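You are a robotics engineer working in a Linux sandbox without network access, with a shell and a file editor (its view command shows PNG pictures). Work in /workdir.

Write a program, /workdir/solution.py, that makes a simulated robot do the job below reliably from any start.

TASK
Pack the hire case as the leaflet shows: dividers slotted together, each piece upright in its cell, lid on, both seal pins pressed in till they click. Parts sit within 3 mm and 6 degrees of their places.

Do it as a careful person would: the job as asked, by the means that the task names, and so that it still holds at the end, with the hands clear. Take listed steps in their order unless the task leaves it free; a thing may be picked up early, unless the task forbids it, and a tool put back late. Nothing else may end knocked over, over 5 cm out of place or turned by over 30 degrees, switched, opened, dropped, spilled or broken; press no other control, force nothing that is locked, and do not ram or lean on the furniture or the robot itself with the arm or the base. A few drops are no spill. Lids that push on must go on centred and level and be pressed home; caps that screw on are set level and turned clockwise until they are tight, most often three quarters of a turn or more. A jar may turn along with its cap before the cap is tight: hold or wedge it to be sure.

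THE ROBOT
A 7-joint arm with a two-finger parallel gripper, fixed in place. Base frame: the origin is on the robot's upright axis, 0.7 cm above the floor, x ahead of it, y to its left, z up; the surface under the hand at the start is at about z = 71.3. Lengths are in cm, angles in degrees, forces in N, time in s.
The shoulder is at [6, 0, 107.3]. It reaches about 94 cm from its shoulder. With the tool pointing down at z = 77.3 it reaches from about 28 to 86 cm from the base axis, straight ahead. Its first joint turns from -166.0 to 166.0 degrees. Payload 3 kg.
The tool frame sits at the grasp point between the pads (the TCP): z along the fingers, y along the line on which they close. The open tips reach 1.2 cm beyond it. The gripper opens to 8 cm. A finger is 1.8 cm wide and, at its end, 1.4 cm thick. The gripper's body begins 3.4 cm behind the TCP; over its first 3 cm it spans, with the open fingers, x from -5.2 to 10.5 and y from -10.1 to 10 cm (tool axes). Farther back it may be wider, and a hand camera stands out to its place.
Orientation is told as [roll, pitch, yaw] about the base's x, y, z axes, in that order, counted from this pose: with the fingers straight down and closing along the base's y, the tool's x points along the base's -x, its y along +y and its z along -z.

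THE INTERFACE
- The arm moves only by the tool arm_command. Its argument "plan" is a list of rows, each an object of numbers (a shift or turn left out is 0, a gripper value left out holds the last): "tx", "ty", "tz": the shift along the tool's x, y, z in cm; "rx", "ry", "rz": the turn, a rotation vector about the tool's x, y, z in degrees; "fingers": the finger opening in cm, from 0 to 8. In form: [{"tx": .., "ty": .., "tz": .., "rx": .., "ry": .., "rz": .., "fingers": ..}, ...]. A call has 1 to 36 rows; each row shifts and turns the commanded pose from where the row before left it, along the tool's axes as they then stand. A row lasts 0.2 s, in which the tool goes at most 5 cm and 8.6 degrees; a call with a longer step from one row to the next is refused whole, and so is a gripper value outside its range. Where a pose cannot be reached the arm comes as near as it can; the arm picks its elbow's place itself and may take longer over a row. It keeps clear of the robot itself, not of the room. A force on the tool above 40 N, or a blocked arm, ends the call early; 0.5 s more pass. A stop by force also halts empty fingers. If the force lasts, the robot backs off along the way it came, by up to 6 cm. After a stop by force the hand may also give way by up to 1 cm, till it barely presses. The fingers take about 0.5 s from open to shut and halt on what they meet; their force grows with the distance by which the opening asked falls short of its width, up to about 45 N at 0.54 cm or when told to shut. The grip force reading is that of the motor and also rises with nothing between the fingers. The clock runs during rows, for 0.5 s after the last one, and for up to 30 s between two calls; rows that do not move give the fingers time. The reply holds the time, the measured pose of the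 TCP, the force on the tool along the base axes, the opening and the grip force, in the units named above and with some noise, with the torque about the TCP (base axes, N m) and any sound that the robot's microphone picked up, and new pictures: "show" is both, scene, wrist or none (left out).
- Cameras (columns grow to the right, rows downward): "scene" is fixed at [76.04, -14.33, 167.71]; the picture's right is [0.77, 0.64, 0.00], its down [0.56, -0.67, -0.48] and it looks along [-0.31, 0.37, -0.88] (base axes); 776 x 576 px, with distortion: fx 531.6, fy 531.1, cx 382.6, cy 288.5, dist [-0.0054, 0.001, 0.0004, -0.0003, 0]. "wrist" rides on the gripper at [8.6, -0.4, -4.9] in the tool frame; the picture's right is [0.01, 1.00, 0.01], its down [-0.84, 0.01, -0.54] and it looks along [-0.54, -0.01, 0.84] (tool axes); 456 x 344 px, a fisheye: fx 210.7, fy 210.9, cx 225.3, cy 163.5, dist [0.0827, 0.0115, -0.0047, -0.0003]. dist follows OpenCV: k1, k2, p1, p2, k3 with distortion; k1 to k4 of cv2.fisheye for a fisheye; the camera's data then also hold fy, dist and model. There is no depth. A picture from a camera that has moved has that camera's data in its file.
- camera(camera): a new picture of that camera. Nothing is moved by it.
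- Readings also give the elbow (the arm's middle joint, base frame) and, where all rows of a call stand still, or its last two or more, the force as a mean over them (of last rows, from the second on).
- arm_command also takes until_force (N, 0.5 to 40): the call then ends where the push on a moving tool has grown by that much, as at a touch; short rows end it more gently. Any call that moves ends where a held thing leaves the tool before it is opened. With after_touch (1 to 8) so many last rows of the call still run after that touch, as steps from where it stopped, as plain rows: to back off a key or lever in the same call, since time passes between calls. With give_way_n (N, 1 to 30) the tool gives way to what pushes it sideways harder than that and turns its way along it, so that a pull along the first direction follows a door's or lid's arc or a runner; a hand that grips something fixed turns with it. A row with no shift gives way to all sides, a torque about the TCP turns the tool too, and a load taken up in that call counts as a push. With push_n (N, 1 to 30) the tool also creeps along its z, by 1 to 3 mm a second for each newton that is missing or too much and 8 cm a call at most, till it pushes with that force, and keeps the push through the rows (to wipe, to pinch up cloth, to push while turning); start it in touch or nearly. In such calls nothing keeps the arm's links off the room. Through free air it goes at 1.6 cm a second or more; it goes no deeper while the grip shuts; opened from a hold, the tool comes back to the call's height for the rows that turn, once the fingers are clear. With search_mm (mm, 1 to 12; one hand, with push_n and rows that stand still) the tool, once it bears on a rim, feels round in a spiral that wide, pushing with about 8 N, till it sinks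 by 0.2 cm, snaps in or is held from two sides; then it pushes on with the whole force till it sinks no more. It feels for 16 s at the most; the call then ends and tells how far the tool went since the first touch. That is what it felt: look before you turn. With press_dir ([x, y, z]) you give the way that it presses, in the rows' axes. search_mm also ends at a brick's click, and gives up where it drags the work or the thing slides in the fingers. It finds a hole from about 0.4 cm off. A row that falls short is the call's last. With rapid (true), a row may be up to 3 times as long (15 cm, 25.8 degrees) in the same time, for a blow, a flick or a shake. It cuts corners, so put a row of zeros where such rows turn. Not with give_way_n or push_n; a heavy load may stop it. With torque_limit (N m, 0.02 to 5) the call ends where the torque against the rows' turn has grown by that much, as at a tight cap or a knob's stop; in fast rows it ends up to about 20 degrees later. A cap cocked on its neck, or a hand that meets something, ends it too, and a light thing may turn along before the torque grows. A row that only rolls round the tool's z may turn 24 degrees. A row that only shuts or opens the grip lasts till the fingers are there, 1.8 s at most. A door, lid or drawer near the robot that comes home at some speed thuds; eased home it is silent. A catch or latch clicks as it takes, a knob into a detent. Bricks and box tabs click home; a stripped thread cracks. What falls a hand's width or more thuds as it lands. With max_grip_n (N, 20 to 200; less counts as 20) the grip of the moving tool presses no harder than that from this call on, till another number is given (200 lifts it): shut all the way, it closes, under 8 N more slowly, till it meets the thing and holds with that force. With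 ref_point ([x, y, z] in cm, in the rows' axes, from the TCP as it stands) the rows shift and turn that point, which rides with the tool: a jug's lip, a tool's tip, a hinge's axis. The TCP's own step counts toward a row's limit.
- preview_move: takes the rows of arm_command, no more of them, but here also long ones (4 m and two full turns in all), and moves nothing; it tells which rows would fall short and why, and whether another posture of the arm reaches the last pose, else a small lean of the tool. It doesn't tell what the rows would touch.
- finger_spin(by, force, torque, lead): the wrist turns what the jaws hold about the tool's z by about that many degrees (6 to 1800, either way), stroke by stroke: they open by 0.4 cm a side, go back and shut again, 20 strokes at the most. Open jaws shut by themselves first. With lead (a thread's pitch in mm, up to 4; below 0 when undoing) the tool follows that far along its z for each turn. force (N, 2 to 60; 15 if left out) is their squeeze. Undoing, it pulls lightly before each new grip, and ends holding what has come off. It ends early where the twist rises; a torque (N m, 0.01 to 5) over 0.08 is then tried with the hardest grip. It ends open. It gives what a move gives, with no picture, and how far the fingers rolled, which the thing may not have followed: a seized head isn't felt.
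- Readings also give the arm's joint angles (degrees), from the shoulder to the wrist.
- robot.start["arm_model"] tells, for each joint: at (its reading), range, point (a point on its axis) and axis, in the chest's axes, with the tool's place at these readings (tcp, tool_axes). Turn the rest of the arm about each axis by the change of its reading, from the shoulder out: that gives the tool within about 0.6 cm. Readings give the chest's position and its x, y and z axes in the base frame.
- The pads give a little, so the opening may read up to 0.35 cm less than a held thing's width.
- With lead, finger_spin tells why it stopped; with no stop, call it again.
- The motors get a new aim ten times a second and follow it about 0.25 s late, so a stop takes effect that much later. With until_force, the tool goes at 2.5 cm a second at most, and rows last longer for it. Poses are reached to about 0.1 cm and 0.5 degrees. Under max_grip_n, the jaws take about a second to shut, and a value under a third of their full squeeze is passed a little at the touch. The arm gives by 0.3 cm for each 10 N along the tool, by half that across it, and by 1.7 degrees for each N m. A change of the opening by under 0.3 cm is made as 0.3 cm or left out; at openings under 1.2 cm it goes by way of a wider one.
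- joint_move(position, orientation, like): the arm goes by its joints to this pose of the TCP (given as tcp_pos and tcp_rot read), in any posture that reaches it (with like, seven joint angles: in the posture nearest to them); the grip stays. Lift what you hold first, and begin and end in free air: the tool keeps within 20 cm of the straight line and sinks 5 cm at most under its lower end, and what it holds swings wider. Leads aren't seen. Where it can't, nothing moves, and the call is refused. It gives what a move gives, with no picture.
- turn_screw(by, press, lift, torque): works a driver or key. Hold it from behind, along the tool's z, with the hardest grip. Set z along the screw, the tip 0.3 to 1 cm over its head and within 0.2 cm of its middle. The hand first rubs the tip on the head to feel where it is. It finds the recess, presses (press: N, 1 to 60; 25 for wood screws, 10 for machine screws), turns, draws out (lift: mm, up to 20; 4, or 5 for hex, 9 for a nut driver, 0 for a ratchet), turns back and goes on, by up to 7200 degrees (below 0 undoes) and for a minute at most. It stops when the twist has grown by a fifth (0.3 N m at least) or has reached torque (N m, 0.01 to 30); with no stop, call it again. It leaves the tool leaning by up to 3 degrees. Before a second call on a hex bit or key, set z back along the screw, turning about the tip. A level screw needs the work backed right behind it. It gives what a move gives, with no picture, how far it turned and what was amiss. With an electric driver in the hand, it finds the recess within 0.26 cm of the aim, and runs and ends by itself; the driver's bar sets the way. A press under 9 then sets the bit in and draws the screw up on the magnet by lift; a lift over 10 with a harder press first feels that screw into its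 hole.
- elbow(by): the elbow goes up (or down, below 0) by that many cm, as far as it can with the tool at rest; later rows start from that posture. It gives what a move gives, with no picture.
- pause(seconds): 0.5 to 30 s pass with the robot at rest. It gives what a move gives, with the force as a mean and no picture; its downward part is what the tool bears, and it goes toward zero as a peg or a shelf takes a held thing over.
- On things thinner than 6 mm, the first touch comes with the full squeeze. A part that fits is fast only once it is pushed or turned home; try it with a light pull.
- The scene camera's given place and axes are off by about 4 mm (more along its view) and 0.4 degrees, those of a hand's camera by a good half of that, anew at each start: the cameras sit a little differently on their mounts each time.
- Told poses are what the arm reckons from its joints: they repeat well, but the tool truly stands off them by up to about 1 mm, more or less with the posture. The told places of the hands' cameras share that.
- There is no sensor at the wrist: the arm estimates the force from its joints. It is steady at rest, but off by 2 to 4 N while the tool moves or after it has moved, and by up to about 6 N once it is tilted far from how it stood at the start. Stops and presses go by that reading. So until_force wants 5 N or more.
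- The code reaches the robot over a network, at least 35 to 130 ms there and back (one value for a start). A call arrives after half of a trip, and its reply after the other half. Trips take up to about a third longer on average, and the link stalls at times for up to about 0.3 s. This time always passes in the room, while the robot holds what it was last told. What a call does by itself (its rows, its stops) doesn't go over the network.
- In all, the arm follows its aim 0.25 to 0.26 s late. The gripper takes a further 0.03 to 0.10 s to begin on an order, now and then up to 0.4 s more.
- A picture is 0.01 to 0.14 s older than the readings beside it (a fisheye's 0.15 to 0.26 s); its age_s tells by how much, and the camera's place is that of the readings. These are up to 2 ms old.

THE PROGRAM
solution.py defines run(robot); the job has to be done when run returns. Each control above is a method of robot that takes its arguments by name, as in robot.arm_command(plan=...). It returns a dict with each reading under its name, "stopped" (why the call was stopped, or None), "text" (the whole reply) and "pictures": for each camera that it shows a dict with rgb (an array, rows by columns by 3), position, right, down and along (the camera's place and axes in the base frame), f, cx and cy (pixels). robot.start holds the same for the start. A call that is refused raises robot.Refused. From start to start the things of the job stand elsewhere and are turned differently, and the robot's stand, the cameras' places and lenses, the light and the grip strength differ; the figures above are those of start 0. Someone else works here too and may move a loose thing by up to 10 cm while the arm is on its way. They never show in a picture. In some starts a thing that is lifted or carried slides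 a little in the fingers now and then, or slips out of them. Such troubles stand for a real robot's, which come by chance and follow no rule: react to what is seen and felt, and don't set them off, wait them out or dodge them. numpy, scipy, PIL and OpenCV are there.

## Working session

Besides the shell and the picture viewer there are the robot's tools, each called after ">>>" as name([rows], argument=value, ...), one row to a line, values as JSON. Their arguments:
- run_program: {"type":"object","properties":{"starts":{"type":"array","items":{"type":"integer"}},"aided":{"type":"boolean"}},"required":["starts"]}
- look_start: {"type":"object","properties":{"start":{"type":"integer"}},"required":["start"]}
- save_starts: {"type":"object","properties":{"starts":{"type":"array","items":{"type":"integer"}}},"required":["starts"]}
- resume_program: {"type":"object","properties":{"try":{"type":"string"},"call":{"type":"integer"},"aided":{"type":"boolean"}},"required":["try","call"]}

Start 0 reads:
clock: 0.0
tcp_pos: [14.23, 35.52, 99.27]
tcp_rot: [0.0, 0.0, 0.0]
ft_force: [0.0, 0.0, 0.0]
wrist_torque: [0.0, 0.0, 0.0]
width: 8.0
grasp_force: 0.0
joint angles: [76.1, -26.2, 0.9, 157.8, 0.5, 48.4, 76.6]
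elbow: [4.31, -6.31, 139.29]
chest position: [-0.0, 0.01, 107.29]
chest axes: [[1.0, 0.0, 0.0], [0.0, 1.0, 0.0], [0.0, 0.0, 1.0]]
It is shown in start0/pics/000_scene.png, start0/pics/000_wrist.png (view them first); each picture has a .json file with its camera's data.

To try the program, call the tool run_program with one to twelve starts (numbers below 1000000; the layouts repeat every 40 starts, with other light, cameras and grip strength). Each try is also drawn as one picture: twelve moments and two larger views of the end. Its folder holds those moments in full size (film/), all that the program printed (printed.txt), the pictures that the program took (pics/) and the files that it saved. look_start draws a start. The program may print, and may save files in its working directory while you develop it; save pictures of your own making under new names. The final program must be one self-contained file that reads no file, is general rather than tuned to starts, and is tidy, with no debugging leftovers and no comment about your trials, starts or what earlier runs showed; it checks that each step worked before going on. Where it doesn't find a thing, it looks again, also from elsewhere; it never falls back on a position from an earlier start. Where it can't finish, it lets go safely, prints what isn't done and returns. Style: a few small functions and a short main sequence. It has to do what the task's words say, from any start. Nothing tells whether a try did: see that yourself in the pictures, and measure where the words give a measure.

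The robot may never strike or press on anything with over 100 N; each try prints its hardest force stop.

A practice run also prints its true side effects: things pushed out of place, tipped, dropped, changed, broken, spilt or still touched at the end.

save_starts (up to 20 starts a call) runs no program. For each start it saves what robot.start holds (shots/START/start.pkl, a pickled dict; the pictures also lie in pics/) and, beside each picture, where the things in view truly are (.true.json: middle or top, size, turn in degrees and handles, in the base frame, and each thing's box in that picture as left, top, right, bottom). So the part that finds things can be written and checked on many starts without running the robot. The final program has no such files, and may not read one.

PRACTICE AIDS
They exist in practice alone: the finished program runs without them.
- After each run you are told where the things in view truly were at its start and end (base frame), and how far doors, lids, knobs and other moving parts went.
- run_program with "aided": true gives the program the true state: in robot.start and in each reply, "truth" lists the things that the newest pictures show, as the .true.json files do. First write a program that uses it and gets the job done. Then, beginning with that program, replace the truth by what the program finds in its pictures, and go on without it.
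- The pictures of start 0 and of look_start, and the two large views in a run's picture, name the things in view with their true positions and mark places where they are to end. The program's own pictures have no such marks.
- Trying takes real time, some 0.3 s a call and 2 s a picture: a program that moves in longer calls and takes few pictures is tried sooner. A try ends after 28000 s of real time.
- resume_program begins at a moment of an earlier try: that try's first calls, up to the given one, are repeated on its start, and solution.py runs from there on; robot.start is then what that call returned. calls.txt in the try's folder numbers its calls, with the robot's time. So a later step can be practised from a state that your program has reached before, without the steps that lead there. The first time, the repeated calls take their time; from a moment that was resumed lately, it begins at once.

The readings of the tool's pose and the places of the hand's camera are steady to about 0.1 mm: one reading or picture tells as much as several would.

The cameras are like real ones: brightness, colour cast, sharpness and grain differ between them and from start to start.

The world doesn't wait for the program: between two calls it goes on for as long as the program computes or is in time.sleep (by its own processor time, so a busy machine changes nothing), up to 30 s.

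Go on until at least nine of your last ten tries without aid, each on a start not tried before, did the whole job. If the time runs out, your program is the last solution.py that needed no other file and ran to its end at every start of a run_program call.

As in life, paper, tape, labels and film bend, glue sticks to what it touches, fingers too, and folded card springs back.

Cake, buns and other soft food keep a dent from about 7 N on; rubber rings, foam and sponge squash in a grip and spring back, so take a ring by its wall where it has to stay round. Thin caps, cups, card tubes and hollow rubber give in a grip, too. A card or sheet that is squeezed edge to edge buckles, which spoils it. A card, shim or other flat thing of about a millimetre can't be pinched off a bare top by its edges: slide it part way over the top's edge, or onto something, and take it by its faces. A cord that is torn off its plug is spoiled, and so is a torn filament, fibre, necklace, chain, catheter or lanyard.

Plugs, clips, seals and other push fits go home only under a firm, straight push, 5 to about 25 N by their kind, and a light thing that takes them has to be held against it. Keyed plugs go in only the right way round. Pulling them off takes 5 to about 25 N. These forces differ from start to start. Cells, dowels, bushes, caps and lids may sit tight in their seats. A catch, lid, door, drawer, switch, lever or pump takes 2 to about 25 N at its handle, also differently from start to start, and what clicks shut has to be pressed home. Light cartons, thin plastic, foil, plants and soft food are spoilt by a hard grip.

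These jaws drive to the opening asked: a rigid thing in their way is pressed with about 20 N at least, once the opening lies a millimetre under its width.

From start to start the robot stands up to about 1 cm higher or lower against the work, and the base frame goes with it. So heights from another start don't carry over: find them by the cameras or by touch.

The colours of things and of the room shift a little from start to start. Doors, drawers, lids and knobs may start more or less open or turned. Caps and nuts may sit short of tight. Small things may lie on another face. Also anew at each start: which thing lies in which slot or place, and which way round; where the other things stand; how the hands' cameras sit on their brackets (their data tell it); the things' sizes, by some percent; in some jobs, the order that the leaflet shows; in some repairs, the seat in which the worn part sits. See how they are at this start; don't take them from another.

```bash
cd /workdir; ls -laR . | head -50; cat start0/pics/*.json; nproc; free -g; python3 -c "import cv2, numpy, scipy; print(cv2.__version__, numpy.__version__, scipy.__version__)"
```

```text
.:
total 16
drwxr-xr-x  4 agent agent 4096 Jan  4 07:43 .
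drwxr-xr-x 22 root  root  4096 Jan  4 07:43 ..
drwxr-xr-x  2 agent agent 4096 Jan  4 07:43 pics
drwxr-xr-x  3 agent agent 4096 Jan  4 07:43 start0

./pics:
total 8
drwxr-xr-x 2 agent agent 4096 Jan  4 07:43 .
drwxr-xr-x 4 agent agent 4096 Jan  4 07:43 ..

./start0:
total 12
drwxr-xr-x 3 agent agent 4096 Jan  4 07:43 .
drwxr-xr-x 4 agent agent 4096 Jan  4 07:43 ..
drwxr-xr-x 2 agent agent 4096 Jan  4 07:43 pics

./start0/pics:
total 924
drwxr-xr-x 2 agent agent   4096 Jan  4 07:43 .
drwxr-xr-x 3 agent agent   4096 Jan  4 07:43 ..
-rw-r--r-- 1 agent agent    274 Jan  1  1970 000_scene.json
-rw-r--r-- 1 agent agent 653818 Jan  1  1970 000_scene.png
-rw-r--r-- 1 agent agent    273 Jan  1  1970 000_wrist.json
-rw-r--r-- 1 agent agent 273276 Jan  1  1970 000_wrist.png
{"position": [76.04, -14.33, 167.71], "right": [0.7703, 0.6377, 0.0], "down": [0.5585, -0.6747, -0.4825], "along": [-0.3077, 0.3717, -0.8759], "f": 531.6, "cx": 382.6, "cy": 288.5, "fy": 531.1, "dist": [-0.0054, 0.001, 0.0004, -0.0003, 0], "model": "radial", "age_s": 0.096}{"position": [5.62, 35.07, 104.27], "right": [-0.0072, 0.9999, -0.0114], "down": [0.8381, 0.0122, 0.5454], "along": [0.5455, -0.0056, -0.8381], "f": 210.7, "cx": 225.3, "cy": 163.5, "fy": 210.9, "dist": [0.0827, 0.0115, -0.0047, -0.0003], "model": "fisheye", "age_s": 0.19}2
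               total        used        free      shared  buff/cache   available
Mem:               3           0           3           0           0           3
Swap:              0           0           0
4.12.0 2.3.5 1.16.1
```

View /workdir/start0/pics/000_scene.png

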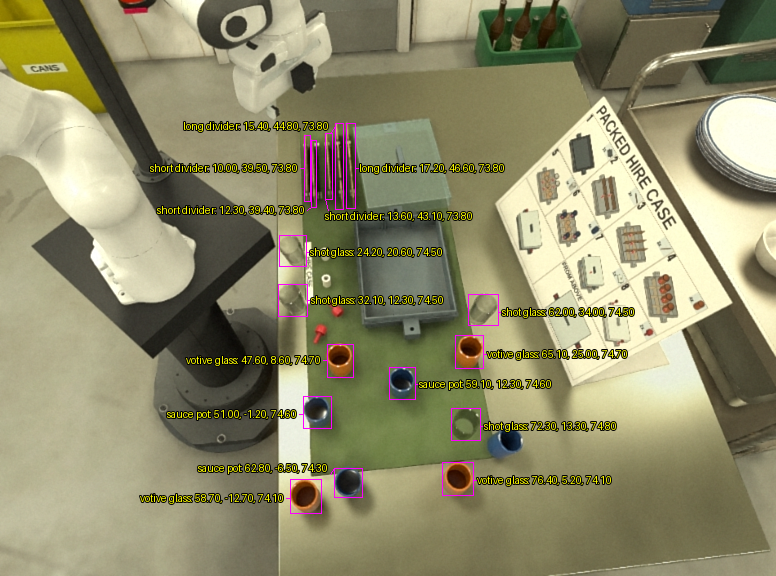

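View /workdir/start0/pics/000_wrist.png

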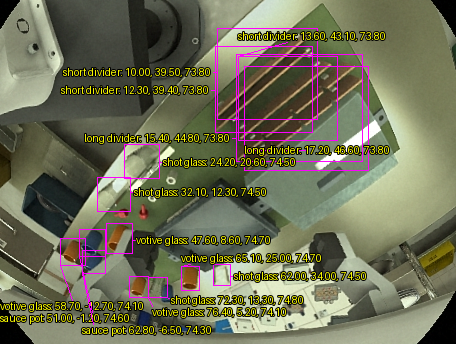

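>>> save_starts(starts=[0,1,2,3,4,5,6,7,8,9,10,11,12,13,14,15,16,17,18,19])

```text
shots/0: start.pkl, pics/000_scene.true.json, pics/000_wrist.true.json
shots/1: start.pkl, pics/000_scene.true.json, pics/000_wrist.true.json
shots/2: start.pkl, pics/000_scene.true.json, pics/000_wrist.true.json
shots/3: start.pkl, pics/000_scene.true.json, pics/000_wrist.true.json
shots/4: start.pkl, pics/000_scene.true.json, pics/000_wrist.true.json
shots/5: start.pkl, pics/000_scene.true.json, pics/000_wrist.true.json
shots/6: start.pkl, pics/000_scene.true.json, pics/000_wrist.true.json
shots/7: start.pkl, pics/000_scene.true.json, pics/000_wrist.true.json
shots/8: start.pkl, pics/000_scene.true.json, pics/000_wrist.true.json
shots/9: start.pkl, pics/000_scene.true.json, pics/000_wrist.true.json
shots/10: start.pkl, pics/000_scene.true.json, pics/000_wrist.true.json
shots/11: start.pkl, pics/000_scene.true.json, pics/000_wrist.true.json
shots/12: start.pkl, pics/000_scene.true.json, pics/000_wrist.true.json
shots/13: start.pkl, pics/000_scene.true.json, pics/000_wrist.true.json
shots/14: start.pkl, pics/000_scene.true.json, pics/000_wrist.true.json
shots/15: start.pkl, pics/000_scene.true.json, pics/000_wrist.true.json
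shots/16: start.pkl, pics/000_scene.true.json, pics/000_wrist.true.json
shots/17: start.pkl, pics/000_scene.true.json, pics/000_wrist.true.json
shots/18: start.pkl, pics/000_scene.true.json, pics/000_wrist.true.json
shots/19: start.pkl, pics/000_scene.true.json, pics/000_wrist.true.json
```

```bash
cd /workdir; ls -R shots | head -30; cat shots/0/pics/*scene*.true.json
```

```text
shots:
0
1
10
11
12
13
14
15
16
17
18
19
2
3
4
5
6
7
8
9

shots/0:
pics
start.pkl

shots/0/pics:
000_scene.json
000_scene.png
000_scene.true.json
{"time_s": 0.0, "things": [{"name": "long divider", "centre": [15.4, 44.8, 73.8], "size": [22.6, 0.3, 3.7], "yaw": 135.0, "tilt": 0, "foot_top_z": [71.9, 75.6], "box": [335, 123, 343, 209]}, {"name": "long divider", "centre": [17.2, 46.6, 73.8], "size": [22.6, 0.3, 3.7], "yaw": 135.0, "tilt": 0, "foot_top_z": [71.9, 75.6], "box": [346, 123, 355, 208]}, {"name": "short divider", "centre": [10.0, 39.5, 73.8], "size": [16.8, 0.3, 3.7], "yaw": 135.0, "tilt": 0, "foot_top_z": [71.9, 75.6], "box": [304, 135, 310, 201]}, {"name": "short divider", "centre": [12.3, 39.4, 73.8], "size": [16.8, 0.3, 3.7], "yaw": 135.0, "tilt": 0, "foot_top_z": [71.9, 75.6], "box": [311, 140, 316, 207]}, {"name": "short divider", "centre": [13.6, 43.1, 73.8], "size": [16.8, 0.3, 3.7], "yaw": 135.0, "tilt": 0, "foot_top_z": [71.9, 75.6], "box": [325, 133, 332, 199]}, {"name": "shot glass", "centre": [24.2, 20.6, 74.5], "size": [4.5, 4.5, 5.8], "yaw": -178.0, "tilt": 10, "foot_top_z": [71.1, 77.9], "box": [279, 235, 306, 266]}, {"name": "shot glass", "centre": [32.1, 12.3, 74.5], "size": [4.5, 4.5, 5.8], "yaw": 31.0, "tilt": 10, "foot_top_z": [71.2, 77.8], "box": [278, 284, 307, 316]}, {"name": "shot glass", "centre": [72.3, 13.3, 74.8], "size": [4.5, 4.5, 5.8], "yaw": 153.0, "tilt":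 0, "foot_top_z": [71.9, 77.7], "box": [451, 408, 480, 440]}, {"name": "shot glass", "centre": [62.0, 34.0, 74.5], "size": [4.5, 4.5, 5.8], "yaw": 35.0, "tilt": 10, "foot_top_z": [71.2, 77.8], "box": [468, 294, 498, 325]}, {"name": "votive glass", "centre": [58.7, -12.7, 74.1], "size": [4.5, 4.5, 5.6], "yaw": -154.0, "tilt": 0, "foot_top_z": [71.3, 76.9], "box": [290, 479, 321, 513]}, {"name": "votive glass", "centre": [76.4, 5.2, 74.1], "size": [4.5, 4.5, 5.6], "yaw": -153.0, "tilt": 0, "foot_top_z": [71.3, 76.9], "box": [442, 462, 473, 495]}, {"name": "votive glass", "centre": [65.1, 25.0, 74.7], "size": [4.5, 4.5, 5.6], "yaw": -31.0, "tilt": 0, "foot_top_z": [71.9, 77.5], "box": [455, 335, 483, 368]}, {"name": "votive glass", "centre": [47.6, 8.6, 74.7], "size": [4.5, 4.5, 5.6], "yaw": 37.0, "tilt": 0, "foot_top_z": [71.9, 77.5], "box": [327, 344, 353, 377]}, {"name": "sauce pot", "centre": [51.0, -1.2, 74.6], "size": [4.5, 4.5, 5.4], "yaw": 104.0, "tilt": 0, "foot_top_z": [71.9, 77.3], "box": [303, 396, 331, 428]}, {"name": "sauce pot", "centre": [62.8, -6.5, 74.3], "size": [4.5, 4.5, 5.4], "yaw": 109.0, "tilt": 10, "foot_top_z": [71.2, 77.5], "box": [334, 468, 362, 497]}, {"name": "sauce pot", "centre": [59.1, 12.3, 74.6], "size": [4.5, 4.5, 5.4], "yaw": 93.0, "tilt": 0, "foot_top_z": [71.9, 77.3], "box": [389, 367, 415, 399]}]}
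```

```bash
cd /workdir; python3 -c "
import pickle,json
s=pickle.load(open('shots/0/start.pkl','rb'))
for k,v in s.items():
    if k!='pictures': print(k, v)
for k,v in s['pictures'].items():
    print(k,{a:(b if a!='rgb' else b.shape) for a,b in v.items()})
for i in range(0,4):
  for c in ['scene','wrist']:
    t=json.load(open(f'shots/{i}/pics/000_{c}.true.json'))
    print(i,c,list(t.keys()))
    for x in t['things']: print('  ',x)
"
python3 -c "
import cv2
im=cv2.imread('/workdir/shots/0/pics/000_scene.png')
cv2.imwrite('/tmp/a.png',cv2.resize(im[90:530,250:750],None,fx=3,fy=3,interpolation=cv2.INTER_CUBIC))
"
```

```text
stopped None
text clock: 0.0
tcp_pos: [14.23, 35.52, 99.27]
tcp_rot: [0.0, 0.0, 0.0]
ft_force: [0.0, 0.0, 0.0]
wrist_torque: [0.0, 0.0, 0.0]
width: 8.0
grasp_force: 0.0
joint angles: [76.1, -26.2, 0.9, 157.8, 0.5, 48.4, 76.6]
elbow: [4.31, -6.31, 139.29]
chest position: [-0.0, 0.01, 107.29]
chest axes: [[1.0, 0.0, 0.0], [0.0, 1.0, 0.0], [0.0, 0.0, 1.0]]
clock 0.0
tcp_pos [14.23, 35.52, 99.27]
tcp_rot [0.0, 0.0, 0.0]
ft_force [0.0, 0.0, 0.0]
wrist_torque [0.0, 0.0, 0.0]
width 8.0
grasp_force 0.0
joint angles [76.1, -26.2, 0.9, 157.8, 0.5, 48.4, 76.6]
elbow [4.31, -6.31, 139.29]
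chest position [-0.0, 0.01, 107.29]
chest axes [[1.0, 0.0, 0.0], [0.0, 1.0, 0.0], [0.0, 0.0, 1.0]]
arm_model {'at': [76.1, -26.19, 0.92, 157.81, 0.54, 48.36, 76.56], 'range': [[-164.0, 164.0], [-99.0, 99.0], [-164.0, 164.0], [6.0, 174.0], [-164.0, 164.0], [-33.0, 179.0], [-209.0, 119.0]], 'point': [[6.0, 0.0, 0.0], [6.0, 0.0, 0.0], [2.65, -13.54, 28.36], [4.3, -6.32, 32.0], [12.17, 26.95, 12.65], [12.17, 26.95, 12.65], [14.21, 35.51, 1.96]], 'axis': [[0.0, 0.0, 1.0], [-0.9707, 0.2403, 0.0], [-0.1061, -0.4284, 0.8973], [-0.974, 0.2263, -0.0071], [0.1737, 0.727, -0.6643], [-0.9726, 0.2325, 0.0], [0.0, 0.0002, -1.0]], 'slides': [False, False, False, False, False, False, False], 'tcp': [14.22, 35.51, -8.04], 'tool_axes': [[-1.0, 0.0001, 0.0], [0.0001, 1.0, 0.0002], [0.0, 0.0002, -1.0]]}
scene {'position': array([ 76.04, -14.33, 167.71]), 'right': array([0.7703, 0.6377, 0.    ]), 'down': array([ 0.5585, -0.6747, -0.4825]), 'along': array([-0.3077,  0.3717, -0.8759]), 'f': 531.6, 'cx': 382.6, 'cy': 288.5, 'fy': 531.1, 'dist': array([-0.0054,  0.001 ,  0.0004, -0.0003,  0.    ]), 'model': 'radial', 'age_s': 0.096, 'rgb': (576, 776, 3)}
wrist {'position': array([  5.62,  35.07, 104.27]), 'right': array([-0.0072,  0.9999, -0.0114]), 'down': array([0.8381, 0.0122, 0.5454]), 'along': array([ 0.5455, -0.0056, -0.8381]), 'f': 210.7, 'cx': 225.3, 'cy': 163.5, 'fy': 210.9, 'dist': array([ 0.0827,  0.0115, -0.0047, -0.0003]), 'model': 'fisheye', 'age_s': 0.19, 'rgb': (344, 456, 3)}
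0 scene ['time_s', 'things']
   {'name': 'long divider', 'centre': [15.4, 44.8, 73.8], 'size': [22.6, 0.3, 3.7], 'yaw': 135.0, 'tilt': 0, 'foot_top_z': [71.9, 75.6], 'box': [335, 123, 343, 209]}
   {'name': 'long divider', 'centre': [17.2, 46.6, 73.8], 'size': [22.6, 0.3, 3.7], 'yaw': 135.0, 'tilt': 0, 'foot_top_z': [71.9, 75.6], 'box': [346, 123, 355, 208]}
   {'name': 'short divider', 'centre': [10.0, 39.5, 73.8], 'size': [16.8, 0.3, 3.7], 'yaw': 135.0, 'tilt': 0, 'foot_top_z': [71.9, 75.6], 'box': [304, 135, 310, 201]}
   {'name': 'short divider', 'centre': [12.3, 39.4, 73.8], 'size': [16.8, 0.3, 3.7], 'yaw': 135.0, 'tilt': 0, 'foot_top_z': [71.9, 75.6], 'box': [311, 140, 316, 207]}
   {'name': 'short divider', 'centre': [13.6, 43.1, 73.8], 'size': [16.8, 0.3, 3.7], 'yaw': 135.0, 'tilt': 0, 'foot_top_z': [71.9, 75.6], 'box': [325, 133, 332, 199]}
   {'name': 'shot glass', 'centre': [24.2, 20.6, 74.5], 'size': [4.5, 4.5, 5.8], 'yaw': -178.0, 'tilt': 10, 'foot_top_z': [71.1, 77.9], 'box': [279, 235, 306, 266]}
   {'name': 'shot glass', 'centre': [32.1, 12.3, 74.5], 'size': [4.5, 4.5, 5.8], 'yaw': 31.0, 'tilt': 10, 'foot_top_z': [71.2, 77.8], 'box': [278, 284, 307, 316]}
   {'name': 'shot glass', 'centre': [72.3, 13.3, 74.8], 'size': [4.5, 4.5, 5.8], 'yaw': 153.0, 'tilt': 0, 'foot_top_z': [71.9, 77.7], 'box': [451, 408, 480, 440]}
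   {'name': 'shot glass', 'centre': [62.0, 34.0, 74.5], 'size': [4.5, 4.5, 5.8], 'yaw': 35.0, 'tilt': 10, 'foot_top_z': [71.2, 77.8], 'box': [468, 294, 498, 325]}
   {'name': 'votive glass', 'centre': [58.7, -12.7, 74.1], 'size': [4.5, 4.5, 5.6], 'yaw': -154.0, 'tilt': 0, 'foot_top_z': [71.3, 76.9], 'box': [290, 479, 321, 513]}
   {'name': 'votive glass', 'centre': [76.4, 5.2, 74.1], 'size': [4.5, 4.5, 5.6], 'yaw': -153.0, 'tilt': 0, 'foot_top_z': [71.3, 76.9], 'box': [442, 462, 473, 495]}
   {'name': 'votive glass', 'centre': [65.1, 25.0, 74.7], 'size': [4.5, 4.5, 5.6], 'yaw': -31.0, 'tilt': 0, 'foot_top_z': [71.9, 77.5], 'box': [455, 335, 483, 368]}
   {'name': 'votive glass', 'centre': [47.6, 8.6, 74.7], 'size': [4.5, 4.5, 5.6], 'yaw': 37.0, 'tilt': 0, 'foot_top_z': [71.9, 77.5], 'box': [327, 344, 353, 377]}
   {'name': 'sauce pot', 'centre': [51.0, -1.2, 74.6], 'size': [4.5, 4.5, 5.4], 'yaw': 104.0, 'tilt': 0, 'foot_top_z': [71.9, 77.3], 'box': [303, 396, 331, 428]}
   {'name': 'sauce pot', 'centre': [62.8, -6.5, 74.3], 'size': [4.5, 4.5, 5.4], 'yaw': 109.0, 'tilt': 10, 'foot_top_z': [71.2, 77.5], 'box': [334, 468, 362, 497]}
   {'name': 'sauce pot', 'centre': [59.1, 12.3, 74.6], 'size': [4.5, 4.5, 5.4], 'yaw': 93.0, 'tilt': 0, 'foot_top_z': [71.9, 77.3], 'box': [389, 367, 415, 399]}
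0 wrist ['time_s', 'things']
   {'name': 'long divider', 'centre': [15.4, 44.8, 73.8], 'size': [22.6, 0.3, 3.7], 'yaw': 135.0, 'tilt': 0, 'foot_top_z': [71.9, 75.6], 'box': [236, 54, 362, 161]}
   {'name': 'long divider', 'centre': [17.2, 46.6, 73.8], 'size': [22.6, 0.3, 3.7], 'yaw': 135.0, 'tilt': 0, 'foot_top_z': [71.9, 75.6], 'box': [244, 66, 368, 170]}
   {'name': 'short divider', 'centre': [10.0, 39.5, 73.8], 'size': [16.8, 0.3, 3.7], 'yaw': 135.0, 'tilt': 0, 'foot_top_z': [71.9, 75.6], 'box': [217, 28, 317, 119]}
   {'name': 'short divider', 'centre': [12.3, 39.4, 73.8], 'size': [16.8, 0.3, 3.7], 'yaw': 135.0, 'tilt': 0, 'foot_top_z': [71.9, 75.6], 'box': [215, 46, 312, 132]}
   {'name': 'short divider', 'centre': [13.6, 43.1, 73.8], 'size': [16.8, 0.3, 3.7], 'yaw': 135.0, 'tilt': 0, 'foot_top_z': [71.9, 75.6], 'box': [238, 56, 337, 140]}
   {'name': 'shot glass', 'centre': [24.2, 20.6, 74.5], 'size': [4.5, 4.5, 5.8], 'yaw': -178.0, 'tilt': 10, 'foot_top_z': [71.1, 77.9], 'box': [124, 144, 159, 178]}
   {'name': 'shot glass', 'centre': [32.1, 12.3, 74.5], 'size': [4.5, 4.5, 5.8], 'yaw': 31.0, 'tilt': 10, 'foot_top_z': [71.2, 77.8], 'box': [97, 177, 130, 211]}
   {'name': 'shot glass', 'centre': [72.3, 13.3, 74.8], 'size': [4.5, 4.5, 5.8], 'yaw': 153.0, 'tilt': 0, 'foot_top_z': [71.9, 77.7], 'box': [148, 277, 167, 297]}
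   {'name': 'shot glass', 'centre': [62.0, 34.0, 74.5], 'size': [4.5, 4.5, 5.8], 'yaw': 35.0, 'tilt': 10, 'foot_top_z': [71.2, 77.8], 'box': [213, 264, 230, 285]}
   {'name': 'votive glass', 'centre': [58.7, -12.7, 74.1], 'size': [4.5, 4.5, 5.6], 'yaw': -154.0, 'tilt': 0, 'foot_top_z': [71.3, 76.9], 'box': [60, 238, 85, 265]}
   {'name': 'votive glass', 'centre': [76.4, 5.2, 74.1], 'size': [4.5, 4.5, 5.6], 'yaw': -153.0, 'tilt': 0, 'foot_top_z': [71.3, 76.9], 'box': [129, 276, 148, 297]}
   {'name': 'votive glass', 'centre': [65.1, 25.0, 74.7], 'size': [4.5, 4.5, 5.6], 'yaw': -31.0, 'tilt': 0, 'foot_top_z': [71.9, 77.5], 'box': [181, 266, 199, 290]}
   {'name': 'votive glass', 'centre': [47.6, 8.6, 74.7], 'size': [4.5, 4.5, 5.6], 'yaw': 37.0, 'tilt': 0, 'foot_top_z': [71.9, 77.5], 'box': [106, 223, 132, 253]}
   {'name': 'sauce pot', 'centre': [51.0, -1.2, 74.6], 'size': [4.5, 4.5, 5.4], 'yaw': 104.0, 'tilt': 0, 'foot_top_z': [71.9, 77.3], 'box': [79, 229, 105, 256]}
   {'name': 'sauce pot', 'centre': [62.8, -6.5, 74.3], 'size': [4.5, 4.5, 5.4], 'yaw': 109.0, 'tilt': 10, 'foot_top_z': [71.2, 77.5], 'box': [82, 250, 105, 273]}
   {'name': 'sauce pot', 'centre': [59.1, 12.3, 74.6], 'size': [4.5, 4.5, 5.4], 'yaw': 93.0, 'tilt': 0, 'foot_top_z': [71.9, 77.3]}
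1 scene ['time_s', 'things']
   {'name': 'long divider', 'centre': [16.4, 62.9, 75.3], 'size': [22.6, 0.3, 3.7], 'yaw': 143.0, 'tilt': 0, 'foot_top_z': [73.4, 77.1], 'box': [287, 364, 374, 435]}
   {'name': 'long divider', 'centre': [16.9, 66.2, 75.3], 'size': [22.6, 0.3, 3.7], 'yaw': 139.0, 'tilt': 0, 'foot_top_z': [73.4, 77.1], 'box': [269, 364, 360, 430]}
   {'name': 'short divider', 'centre': [11.0, 57.9, 75.3], 'size': [16.8, 0.3, 3.7], 'yaw': 139.0, 'tilt': 0, 'foot_top_z': [73.4, 77.1], 'box': [319, 391, 387, 446]}
   {'name': 'short divider', 'centre': [12.0, 60.5, 75.3], 'size': [16.8, 0.3, 3.7], 'yaw': 139.0, 'tilt': 0, 'foot_top_z': [73.4, 77.1], 'box': [306, 387, 375, 443]}
   {'name': 'short divider', 'centre': [13.6, 62.4, 75.3], 'size': [16.8, 0.3, 3.7], 'yaw': 139.0, 'tilt': 0, 'foot_top_z': [73.4, 77.1], 'box': [297, 381, 367, 436]}
   {'name': 'shot glass', 'centre': [63.7, 35.3, 76.3], 'size': [4.5, 4.5, 5.8], 'yaw': -47.0, 'tilt': 0, 'foot_top_z': [73.4, 79.2], 'box': [470, 258, 488, 284]}
   {'name': 'shot glass', 'centre': [65.4, 12.6, 75.8], 'size': [4.5, 4.5, 5.8], 'yaw': -161.0, 'tilt': 0, 'foot_top_z': [72.9, 78.6], 'box': [564, 261, 585, 290]}
   {'name': 'shot glass', 'centre': [76.7, 45.3, 75.8], 'size': [4.5, 4.5, 5.8], 'yaw': 125.0, 'tilt': 0, 'foot_top_z': [72.9, 78.6], 'box': [431, 232, 449, 258]}
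   {'name': 'shot glass', 'centre': [57.8, 32.7, 76.3], 'size': [4.5, 4.5, 5.8], 'yaw': 163.0, 'tilt': 0, 'foot_top_z': [73.4, 79.2], 'box': [480, 271, 499, 302]}
   {'name': 'votive glass', 'centre': [52.4, 18.4, 76.0], 'size': [4.5, 4.5, 5.6], 'yaw': 61.0, 'tilt': 10, 'foot_top_z': [72.7, 79.2], 'box': [542, 289, 565, 320]}
   {'name': 'votive glass', 'centre': [46.0, 23.1, 75.9], 'size': [4.5, 4.5, 5.6], 'yaw': -38.0, 'tilt': 8, 'foot_top_z': [72.8, 79.0], 'box': [520, 304, 546, 336]}
   {'name': 'votive glass', 'centre': [84.5, 35.8, 75.7], 'size': [4.5, 4.5, 5.6], 'yaw': 131.0, 'tilt': 0, 'foot_top_z': [72.9, 78.5], 'box': [469, 219, 487, 246]}
   {'name': 'votive glass', 'centre': [64.1, 51.6, 76.2], 'size': [4.5, 4.5, 5.6], 'yaw': -140.0, 'tilt': 0, 'foot_top_z': [73.4, 79.0], 'box': [402, 255, 421, 281]}
   {'name': 'sauce pot', 'centre': [37.2, 34.4, 76.1], 'size': [4.5, 4.5, 5.4], 'yaw': 40.0, 'tilt': 0, 'foot_top_z': [73.4, 78.8], 'box': [470, 324, 492, 355]}
   {'name': 'sauce pot', 'centre': [70.8, 18.5, 75.6], 'size': [4.5, 4.5, 5.4], 'yaw': -76.0, 'tilt': 0, 'foot_top_z': [72.9, 78.3], 'box': [537, 249, 558, 277]}
   {'name': 'sauce pot', 'centre': [79.3, 29.9, 75.6], 'size': [4.5, 4.5, 5.4], 'yaw': 146.0, 'tilt': 0, 'foot_top_z': [72.9, 78.3], 'box': [492, 231, 510, 257]}
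1 wrist ['time_s', 'things']
   {'name': 'long divider', 'centre': [16.4, 62.9, 75.3], 'size': [22.6, 0.3, 3.7], 'yaw': 143.0, 'tilt': 0, 'foot_top_z': [73.4, 77.1]}
   {'name': 'long divider', 'centre': [16.9, 66.2, 75.3], 'size': [22.6, 0.3, 3.7], 'yaw': 139.0, 'tilt': 0, 'foot_top_z': [73.4, 77.1]}
   {'name': 'short divider', 'centre': [11.0, 57.9, 75.3], 'size': [16.8, 0.3, 3.7], 'yaw': 139.0, 'tilt': 0, 'foot_top_z': [73.4, 77.1]}
   {'name': 'short divider', 'centre': [12.0, 60.5, 75.3], 'size': [16.8, 0.3, 3.7], 'yaw': 139.0, 'tilt': 0, 'foot_top_z': [73.4, 77.1]}
   {'name': 'short divider', 'centre': [13.6, 62.4, 75.3], 'size': [16.8, 0.3, 3.7], 'yaw': 139.0, 'tilt': 0, 'foot_top_z': [73.4, 77.1]}
   {'name': 'shot glass', 'centre': [63.7, 35.3, 76.3], 'size': [4.5, 4.5, 5.8], 'yaw': -47.0, 'tilt': 0, 'foot_top_z': [73.4, 79.2], 'box': [333, 208, 365, 243]}
   {'name': 'shot glass', 'centre': [65.4, 12.6, 75.8], 'size': [4.5, 4.5, 5.8], 'yaw': -161.0, 'tilt': 0, 'foot_top_z': [72.9, 78.6], 'box': [224, 214, 249, 249]}
   {'name': 'shot glass', 'centre': [76.7, 45.3, 75.8], 'size': [4.5, 4.5, 5.8], 'yaw': 125.0, 'tilt': 0, 'foot_top_z': [72.9, 78.6], 'box': [350, 244, 378, 275]}
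   {'name': 'shot glass', 'centre': [57.8, 32.7, 76.3], 'size': [4.5, 4.5, 5.8], 'yaw': 163.0, 'tilt': 0, 'foot_top_z': [73.4, 79.2], 'box': [330, 185, 364, 223]}
   {'name': 'votive glass', 'centre': [52.4, 18.4, 76.0], 'size': [4.5, 4.5, 5.6], 'yaw': 61.0, 'tilt': 10, 'foot_top_z': [72.7, 79.2], 'box': [259, 158, 289, 198]}
   {'name': 'votive glass', 'centre': [46.0, 23.1, 75.9], 'size': [4.5, 4.5, 5.6], 'yaw': -38.0, 'tilt': 8, 'foot_top_z': [72.8, 79.0], 'box': [291, 121, 328, 161]}
   {'name': 'votive glass', 'centre': [84.5, 35.8, 75.7], 'size': [4.5, 4.5, 5.6], 'yaw': 131.0, 'tilt': 0, 'foot_top_z': [72.9, 78.5], 'box': [312, 265, 325, 292]}
   {'name': 'votive glass', 'centre': [64.1, 51.6, 76.2], 'size': [4.5, 4.5, 5.6], 'yaw': -140.0, 'tilt': 0, 'foot_top_z': [73.4, 79.0], 'box': [390, 204, 422, 240]}
   {'name': 'sauce pot', 'centre': [37.2, 34.4, 76.1], 'size': [4.5, 4.5, 5.4], 'yaw': 40.0, 'tilt': 0, 'foot_top_z': [73.4, 78.8], 'box': [363, 70, 412, 112]}
   {'name': 'sauce pot', 'centre': [70.8, 18.5, 75.6], 'size': [4.5, 4.5, 5.4], 'yaw': -76.0, 'tilt': 0, 'foot_top_z': [72.9, 78.3], 'box': [253, 233, 276, 265]}
   {'name': 'sauce pot', 'centre': [79.3, 29.9, 75.6], 'size': [4.5, 4.5, 5.4], 'yaw': 146.0, 'tilt': 0, 'foot_top_z': [72.9, 78.3], 'box': [294, 254, 319, 284]}
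2 scene ['time_s', 'things']
   {'name': 'long divider', 'centre': [17.8, 44.6, 74.3], 'size': [23.2, 0.3, 3.8], 'yaw': 130.0, 'tilt': 0, 'foot_top_z': [72.4, 76.2], 'box': [293, 157, 332, 226]}
   {'name': 'long divider', 'centre': [19.8, 46.3, 74.3], 'size': [23.2, 0.3, 3.8], 'yaw': 130.0, 'tilt': 0, 'foot_top_z': [72.4, 76.2], 'box': [305, 154, 344, 223]}
   {'name': 'short divider', 'centre': [13.6, 38.6, 74.3], 'size': [17.3, 0.3, 3.8], 'yaw': 133.0, 'tilt': 0, 'foot_top_z': [72.4, 76.2], 'box': [266, 174, 298, 232]}
   {'name': 'short divider', 'centre': [13.9, 41.3, 74.3], 'size': [17.3, 0.3, 3.8], 'yaw': 130.0, 'tilt': 0, 'foot_top_z': [72.4, 76.2], 'box': [275, 168, 302, 225]}
   {'name': 'short divider', 'centre': [15.8, 43.0, 74.3], 'size': [17.3, 0.3, 3.8], 'yaw': 130.0, 'tilt': 0, 'foot_top_z': [72.4, 76.2], 'box': [286, 165, 315, 222]}
   {'name': 'shot glass', 'centre': [44.8, 7.0, 75.3], 'size': [4.6, 4.6, 5.9], 'yaw': -14.0, 'tilt': 0, 'foot_top_z': [72.4, 78.3], 'box': [370, 311, 400, 357]}
   {'name': 'shot glass', 'centre': [59.5, 35.4, 75.0], 'size': [4.6, 4.6, 5.9], 'yaw': -49.0, 'tilt': 10, 'foot_top_z': [71.7, 78.4], 'box': [490, 225, 520, 262]}
   {'name': 'shot glass', 'centre': [67.1, 26.5, 75.0], 'size': [4.6, 4.6, 5.9], 'yaw': -80.0, 'tilt': 9, 'foot_top_z': [71.6, 78.5], 'box': [525, 261, 559, 303]}
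   {'name': 'shot glass', 'centre': [69.3, 2.4, 75.3], 'size': [4.6, 4.6, 5.9], 'yaw': 77.0, 'tilt': 0, 'foot_top_z': [72.4, 78.3], 'box': [524, 364, 561, 414]}
   {'name': 'votive glass', 'centre': [45.6, -5.7, 75.0], 'size': [4.6, 4.6, 5.7], 'yaw': -16.0, 'tilt': 10, 'foot_top_z': [71.6, 78.4], 'box': [345, 375, 384, 424]}
   {'name': 'votive glass', 'centre': [61.6, 16.2, 75.2], 'size': [4.6, 4.6, 5.7], 'yaw': -75.0, 'tilt': 0, 'foot_top_z': [72.4, 78.1], 'box': [485, 294, 518, 338]}
   {'name': 'votive glass', 'centre': [37.6, 7.3, 75.2], 'size': [4.6, 4.6, 5.7], 'yaw': -137.0, 'tilt': 0, 'foot_top_z': [72.4, 78.1], 'box': [326, 302, 357, 347]}
   {'name': 'votive glass', 'centre': [76.3, -2.7, 74.7], 'size': [4.6, 4.6, 5.7], 'yaw': 136.0, 'tilt': 0, 'foot_top_z': [71.8, 77.5], 'box': [569, 407, 612, 459]}
   {'name': 'sauce pot', 'centre': [58.1, -16.2, 74.6], 'size': [4.6, 4.6, 5.5], 'yaw': 156.0, 'tilt': 0, 'foot_top_z': [71.8, 77.3], 'box': [417, 460, 455, 515]}
   {'name': 'sauce pot', 'centre': [61.0, 0.0, 75.1], 'size': [4.6, 4.6, 5.5], 'yaw': 82.0, 'tilt': 0, 'foot_top_z': [72.4, 77.9], 'box': [464, 366, 499, 414]}
   {'name': 'sauce pot', 'centre': [80.1, 10.8, 74.9], 'size': [4.6, 4.6, 5.5], 'yaw': -31.0, 'tilt': 10, 'foot_top_z': [71.6, 78.1], 'box': [600, 341, 642, 388]}
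2 wrist ['time_s', 'things']
   {'name': 'long divider', 'centre': [17.8, 44.6, 74.3], 'size': [23.2, 0.3, 3.8], 'yaw': 130.0, 'tilt': 0, 'foot_top_z': [72.4, 76.2], 'box': [284, -80, 452, 62]}
   {'name': 'long divider', 'centre': [19.8, 46.3, 74.3], 'size': [23.2, 0.3, 3.8], 'yaw': 130.0, 'tilt': 0, 'foot_top_z': [72.4, 76.2], 'box': [289, -78, 467, 78]}
   {'name': 'short divider', 'centre': [13.6, 38.6, 74.3], 'size': [17.3, 0.3, 3.8], 'yaw': 133.0, 'tilt': 0, 'foot_top_z': [72.4, 76.2], 'box': [274, -81, 376, -1]}
   {'name': 'short divider', 'centre': [13.9, 41.3, 74.3], 'size': [17.3, 0.3, 3.8], 'yaw': 130.0, 'tilt': 0, 'foot_top_z': [72.4, 76.2], 'box': [288, -79, 396, 4]}
   {'name': 'short divider', 'centre': [15.8, 43.0, 74.3], 'size': [17.3, 0.3, 3.8], 'yaw': 130.0, 'tilt': 0, 'foot_top_z': [72.4, 76.2], 'box': [294, -78, 424, 28]}
   {'name': 'shot glass', 'centre': [44.8, 7.0, 75.3], 'size': [4.6, 4.6, 5.9], 'yaw': -14.0, 'tilt': 0, 'foot_top_z': [72.4, 78.3], 'box': [107, 132, 143, 169]}
   {'name': 'shot glass', 'centre': [59.5, 35.4, 75.0], 'size': [4.6, 4.6, 5.9], 'yaw': -49.0, 'tilt': 10, 'foot_top_z': [71.7, 78.4], 'box': [267, 198, 296, 234]}
   {'name': 'shot glass', 'centre': [67.1, 26.5, 75.0], 'size': [4.6, 4.6, 5.9], 'yaw': -80.0, 'tilt': 9, 'foot_top_z': [71.6, 78.5], 'box': [225, 224, 248, 254]}
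   {'name': 'shot glass', 'centre': [69.3, 2.4, 75.3], 'size': [4.6, 4.6, 5.9], 'yaw': 77.0, 'tilt': 0, 'foot_top_z': [72.4, 78.3], 'box': [121, 225, 148, 249]}
   {'name': 'votive glass', 'centre': [45.6, -5.7, 75.0], 'size': [4.6, 4.6, 5.7], 'yaw': -16.0, 'tilt': 10, 'foot_top_z': [71.6, 78.4], 'box': [52, 137, 90, 169]}
   {'name': 'votive glass', 'centre': [61.6, 16.2, 75.2], 'size': [4.6, 4.6, 5.7], 'yaw': -75.0, 'tilt': 0, 'foot_top_z': [72.4, 78.1], 'box': [173, 205, 200, 239]}
   {'name': 'votive glass', 'centre': [37.6, 7.3, 75.2], 'size': [4.6, 4.6, 5.7], 'yaw': -137.0, 'tilt': 0, 'foot_top_z': [72.4, 78.1], 'box': [96, 89, 140, 128]}
   {'name': 'votive glass', 'centre': [76.3, -2.7, 74.7], 'size': [4.6, 4.6, 5.7], 'yaw': 136.0, 'tilt': 0, 'foot_top_z': [71.8, 77.5], 'box': [113, 238, 138, 263]}
   {'name': 'sauce pot', 'centre': [58.1, -16.2, 74.6], 'size': [4.6, 4.6, 5.5], 'yaw': 156.0, 'tilt': 0, 'foot_top_z': [71.8, 77.3], 'box': [43, 185, 72, 215]}
   {'name': 'sauce pot', 'centre': [61.0, 0.0, 75.1], 'size': [4.6, 4.6, 5.5], 'yaw': 82.0, 'tilt': 0, 'foot_top_z': [72.4, 77.9], 'box': [101, 202, 130, 231]}
   {'name': 'sauce pot', 'centre': [80.1, 10.8, 74.9], 'size': [4.6, 4.6, 5.5], 'yaw': -31.0, 'tilt': 10, 'foot_top_z': [71.6, 78.1], 'box': [165, 252, 184, 278]}
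3 scene ['time_s', 'things']
   {'name': 'long divider', 'centre': [9.3, 52.1, 74.0], 'size': [24.2, 0.3, 4.0], 'yaw': 136.0, 'tilt': 0, 'foot_top_z': [72.0, 76.0], 'box': [293, 384, 390, 545]}
   {'name': 'long divider', 'centre': [11.2, 54.0, 74.0], 'size': [24.2, 0.3, 4.0], 'yaw': 136.0, 'tilt': 0, 'foot_top_z': [72.0, 76.0], 'box': [273, 377, 373, 536]}
   {'name': 'short divider', 'centre': [3.7, 46.3, 74.0], 'size': [18.1, 0.3, 4.0], 'yaw': 136.0, 'tilt': 0, 'foot_top_z': [72.0, 76.0], 'box': [368, 421, 434, 552]}
   {'name': 'short divider', 'centre': [5.5, 48.2, 74.0], 'size': [18.1, 0.3, 4.0], 'yaw': 136.0, 'tilt': 0, 'foot_top_z': [72.0, 76.0], 'box': [347, 414, 415, 542]}
   {'name': 'short divider', 'centre': [7.4, 50.1, 74.0], 'size': [18.1, 0.3, 4.0], 'yaw': 136.0, 'tilt': 0, 'foot_top_z': [72.0, 76.0], 'box': [326, 406, 397, 533]}
   {'name': 'shot glass', 'centre': [43.4, 14.4, 75.1], 'size': [4.8, 4.8, 6.2], 'yaw': -24.0, 'tilt': 0, 'foot_top_z': [72.0, 78.2], 'box': [488, 222, 518, 265]}
   {'name': 'shot glass', 'centre': [54.1, 23.2, 75.1], 'size': [4.8, 4.8, 6.2], 'yaw': 179.0, 'tilt': 0, 'foot_top_z': [72.0, 78.2], 'box': [422, 198, 448, 239]}
   {'name': 'shot glass', 'centre': [55.6, -0.3, 75.1], 'size': [4.8, 4.8, 6.2], 'yaw': 34.0, 'tilt': 0, 'foot_top_z': [72.0, 78.2], 'box': [533, 174, 560, 200]}
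   {'name': 'shot glass', 'centre': [53.9, 13.0, 75.1], 'size': [4.8, 4.8, 6.2], 'yaw': -144.0, 'tilt': 0, 'foot_top_z': [72.0, 78.2], 'box': [472, 190, 499, 228]}
   {'name': 'votive glass', 'centre': [60.9, 22.1, 75.0], 'size': [4.8, 4.8, 6.0], 'yaw': 119.0, 'tilt': 0, 'foot_top_z': [72.0, 78.0], 'box': [414, 179, 440, 219]}
   {'name': 'votive glass', 'centre': [51.0, -0.5, 75.0], 'size': [4.8, 4.8, 6.0], 'yaw': -123.0, 'tilt': 0, 'foot_top_z': [72.0, 78.0], 'box': [543, 186, 573, 227]}
   {'name': 'votive glass', 'centre': [59.0, 36.7, 75.0], 'size': [4.8, 4.8, 6.0], 'yaw': 39.0, 'tilt': 0, 'foot_top_z': [72.0, 78.0], 'box': [342, 198, 369, 235]}
   {'name': 'votive glass', 'centre': [60.0, 29.0, 75.0], 'size': [4.8, 4.8, 6.0], 'yaw': -19.0, 'tilt': 0, 'foot_top_z': [72.0, 78.0], 'box': [381, 188, 406, 228]}
   {'name': 'sauce pot', 'centre': [50.1, 5.5, 74.9], 'size': [4.8, 4.8, 5.8], 'yaw': -20.0, 'tilt': 0, 'foot_top_z': [72.0, 77.8], 'box': [517, 195, 547, 234]}
   {'name': 'sauce pot', 'centre': [66.6, 4.5, 74.7], 'size': [4.8, 4.8, 5.8], 'yaw': 42.0, 'tilt': 12, 'foot_top_z': [71.3, 78.1], 'box': [485, 153, 513, 188]}
   {'name': 'sauce pot', 'centre': [31.9, 21.1, 74.9], 'size': [4.8, 4.8, 5.8], 'yaw': 5.0, 'tilt': 0, 'foot_top_z': [72.0, 77.8], 'box': [479, 271, 511, 316]}
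3 wrist ['time_s', 'things']
   {'name': 'long divider', 'centre': [9.3, 52.1, 74.0], 'size': [24.2, 0.3, 4.0], 'yaw': 136.0, 'tilt': 0, 'foot_top_z': [72.0, 76.0], 'box': [351, -51, 458, 50]}
   {'name': 'long divider', 'centre': [11.2, 54.0, 74.0], 'size': [24.2, 0.3, 4.0], 'yaw': 136.0, 'tilt': 0, 'foot_top_z': [72.0, 76.0], 'box': [354, -50, 462, 60]}
   {'name': 'short divider', 'centre': [3.7, 46.3, 74.0], 'size': [18.1, 0.3, 4.0], 'yaw': 136.0, 'tilt': 0, 'foot_top_z': [72.0, 76.0], 'box': [354, -50, 401, -12]}
   {'name': 'short divider', 'centre': [5.5, 48.2, 74.0], 'size': [18.1, 0.3, 4.0], 'yaw': 136.0, 'tilt': 0, 'foot_top_z': [72.0, 76.0], 'box': [357, -49, 421, 6]}
   {'name': 'short divider', 'centre': [7.4, 50.1, 74.0], 'size': [18.1, 0.3, 4.0], 'yaw': 136.0, 'tilt': 0, 'foot_top_z': [72.0, 76.0], 'box': [360, -49, 439, 22]}
   {'name': 'shot glass', 'centre': [43.4, 14.4, 75.1], 'size': [4.8, 4.8, 6.2], 'yaw': -24.0, 'tilt': 0, 'foot_top_z': [72.0, 78.2], 'box': [226, 135, 254, 170]}
   {'name': 'shot glass', 'centre': [54.1, 23.2, 75.1], 'size': [4.8, 4.8, 6.2], 'yaw': 179.0, 'tilt': 0, 'foot_top_z': [72.0, 78.2], 'box': [268, 177, 296, 210]}
   {'name': 'shot glass', 'centre': [55.6, -0.3, 75.1], 'size': [4.8, 4.8, 6.2], 'yaw': 34.0, 'tilt': 0, 'foot_top_z': [72.0, 78.2], 'box': [160, 196, 187, 227]}
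   {'name': 'shot glass', 'centre': [53.9, 13.0, 75.1], 'size': [4.8, 4.8, 6.2], 'yaw': -144.0, 'tilt': 0, 'foot_top_z': [72.0, 78.2], 'box': [224, 181, 248, 215]}
   {'name': 'votive glass', 'centre': [60.9, 22.1, 75.0], 'size': [4.8, 4.8, 6.0], 'yaw': 119.0, 'tilt': 0, 'foot_top_z': [72.0, 78.0], 'box': [261, 200, 288, 232]}
   {'name': 'votive glass', 'centre': [51.0, -0.5, 75.0], 'size': [4.8, 4.8, 6.0], 'yaw': -123.0, 'tilt': 0, 'foot_top_z': [72.0, 78.0], 'box': [154, 175, 183, 210]}
   {'name': 'votive glass', 'centre': [59.0, 36.7, 75.0], 'size': [4.8, 4.8, 6.0], 'yaw': 39.0, 'tilt': 0, 'foot_top_z': [72.0, 78.0], 'box': [316, 189, 345, 219]}
   {'name': 'votive glass', 'centre': [60.0, 29.0, 75.0], 'size': [4.8, 4.8, 6.0], 'yaw': -19.0, 'tilt': 0, 'foot_top_z': [72.0, 78.0], 'box': [288, 194, 316, 226]}
   {'name': 'sauce pot', 'centre': [50.1, 5.5, 74.9], 'size': [4.8, 4.8, 5.8], 'yaw': -20.0, 'tilt': 0, 'foot_top_z': [72.0, 77.8], 'box': [183, 169, 209, 203]}
   {'name': 'sauce pot', 'centre': [66.6, 4.5, 74.7], 'size': [4.8, 4.8, 5.8], 'yaw': 42.0, 'tilt': 12, 'foot_top_z': [71.3, 78.1], 'box': [192, 225, 214, 253]}
   {'name': 'sauce pot', 'centre': [31.9, 21.1, 74.9], 'size': [4.8, 4.8, 5.8], 'yaw': 5.0, 'tilt': 0, 'foot_top_z': [72.0, 77.8], 'box': [259, 69, 297, 101]}
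```

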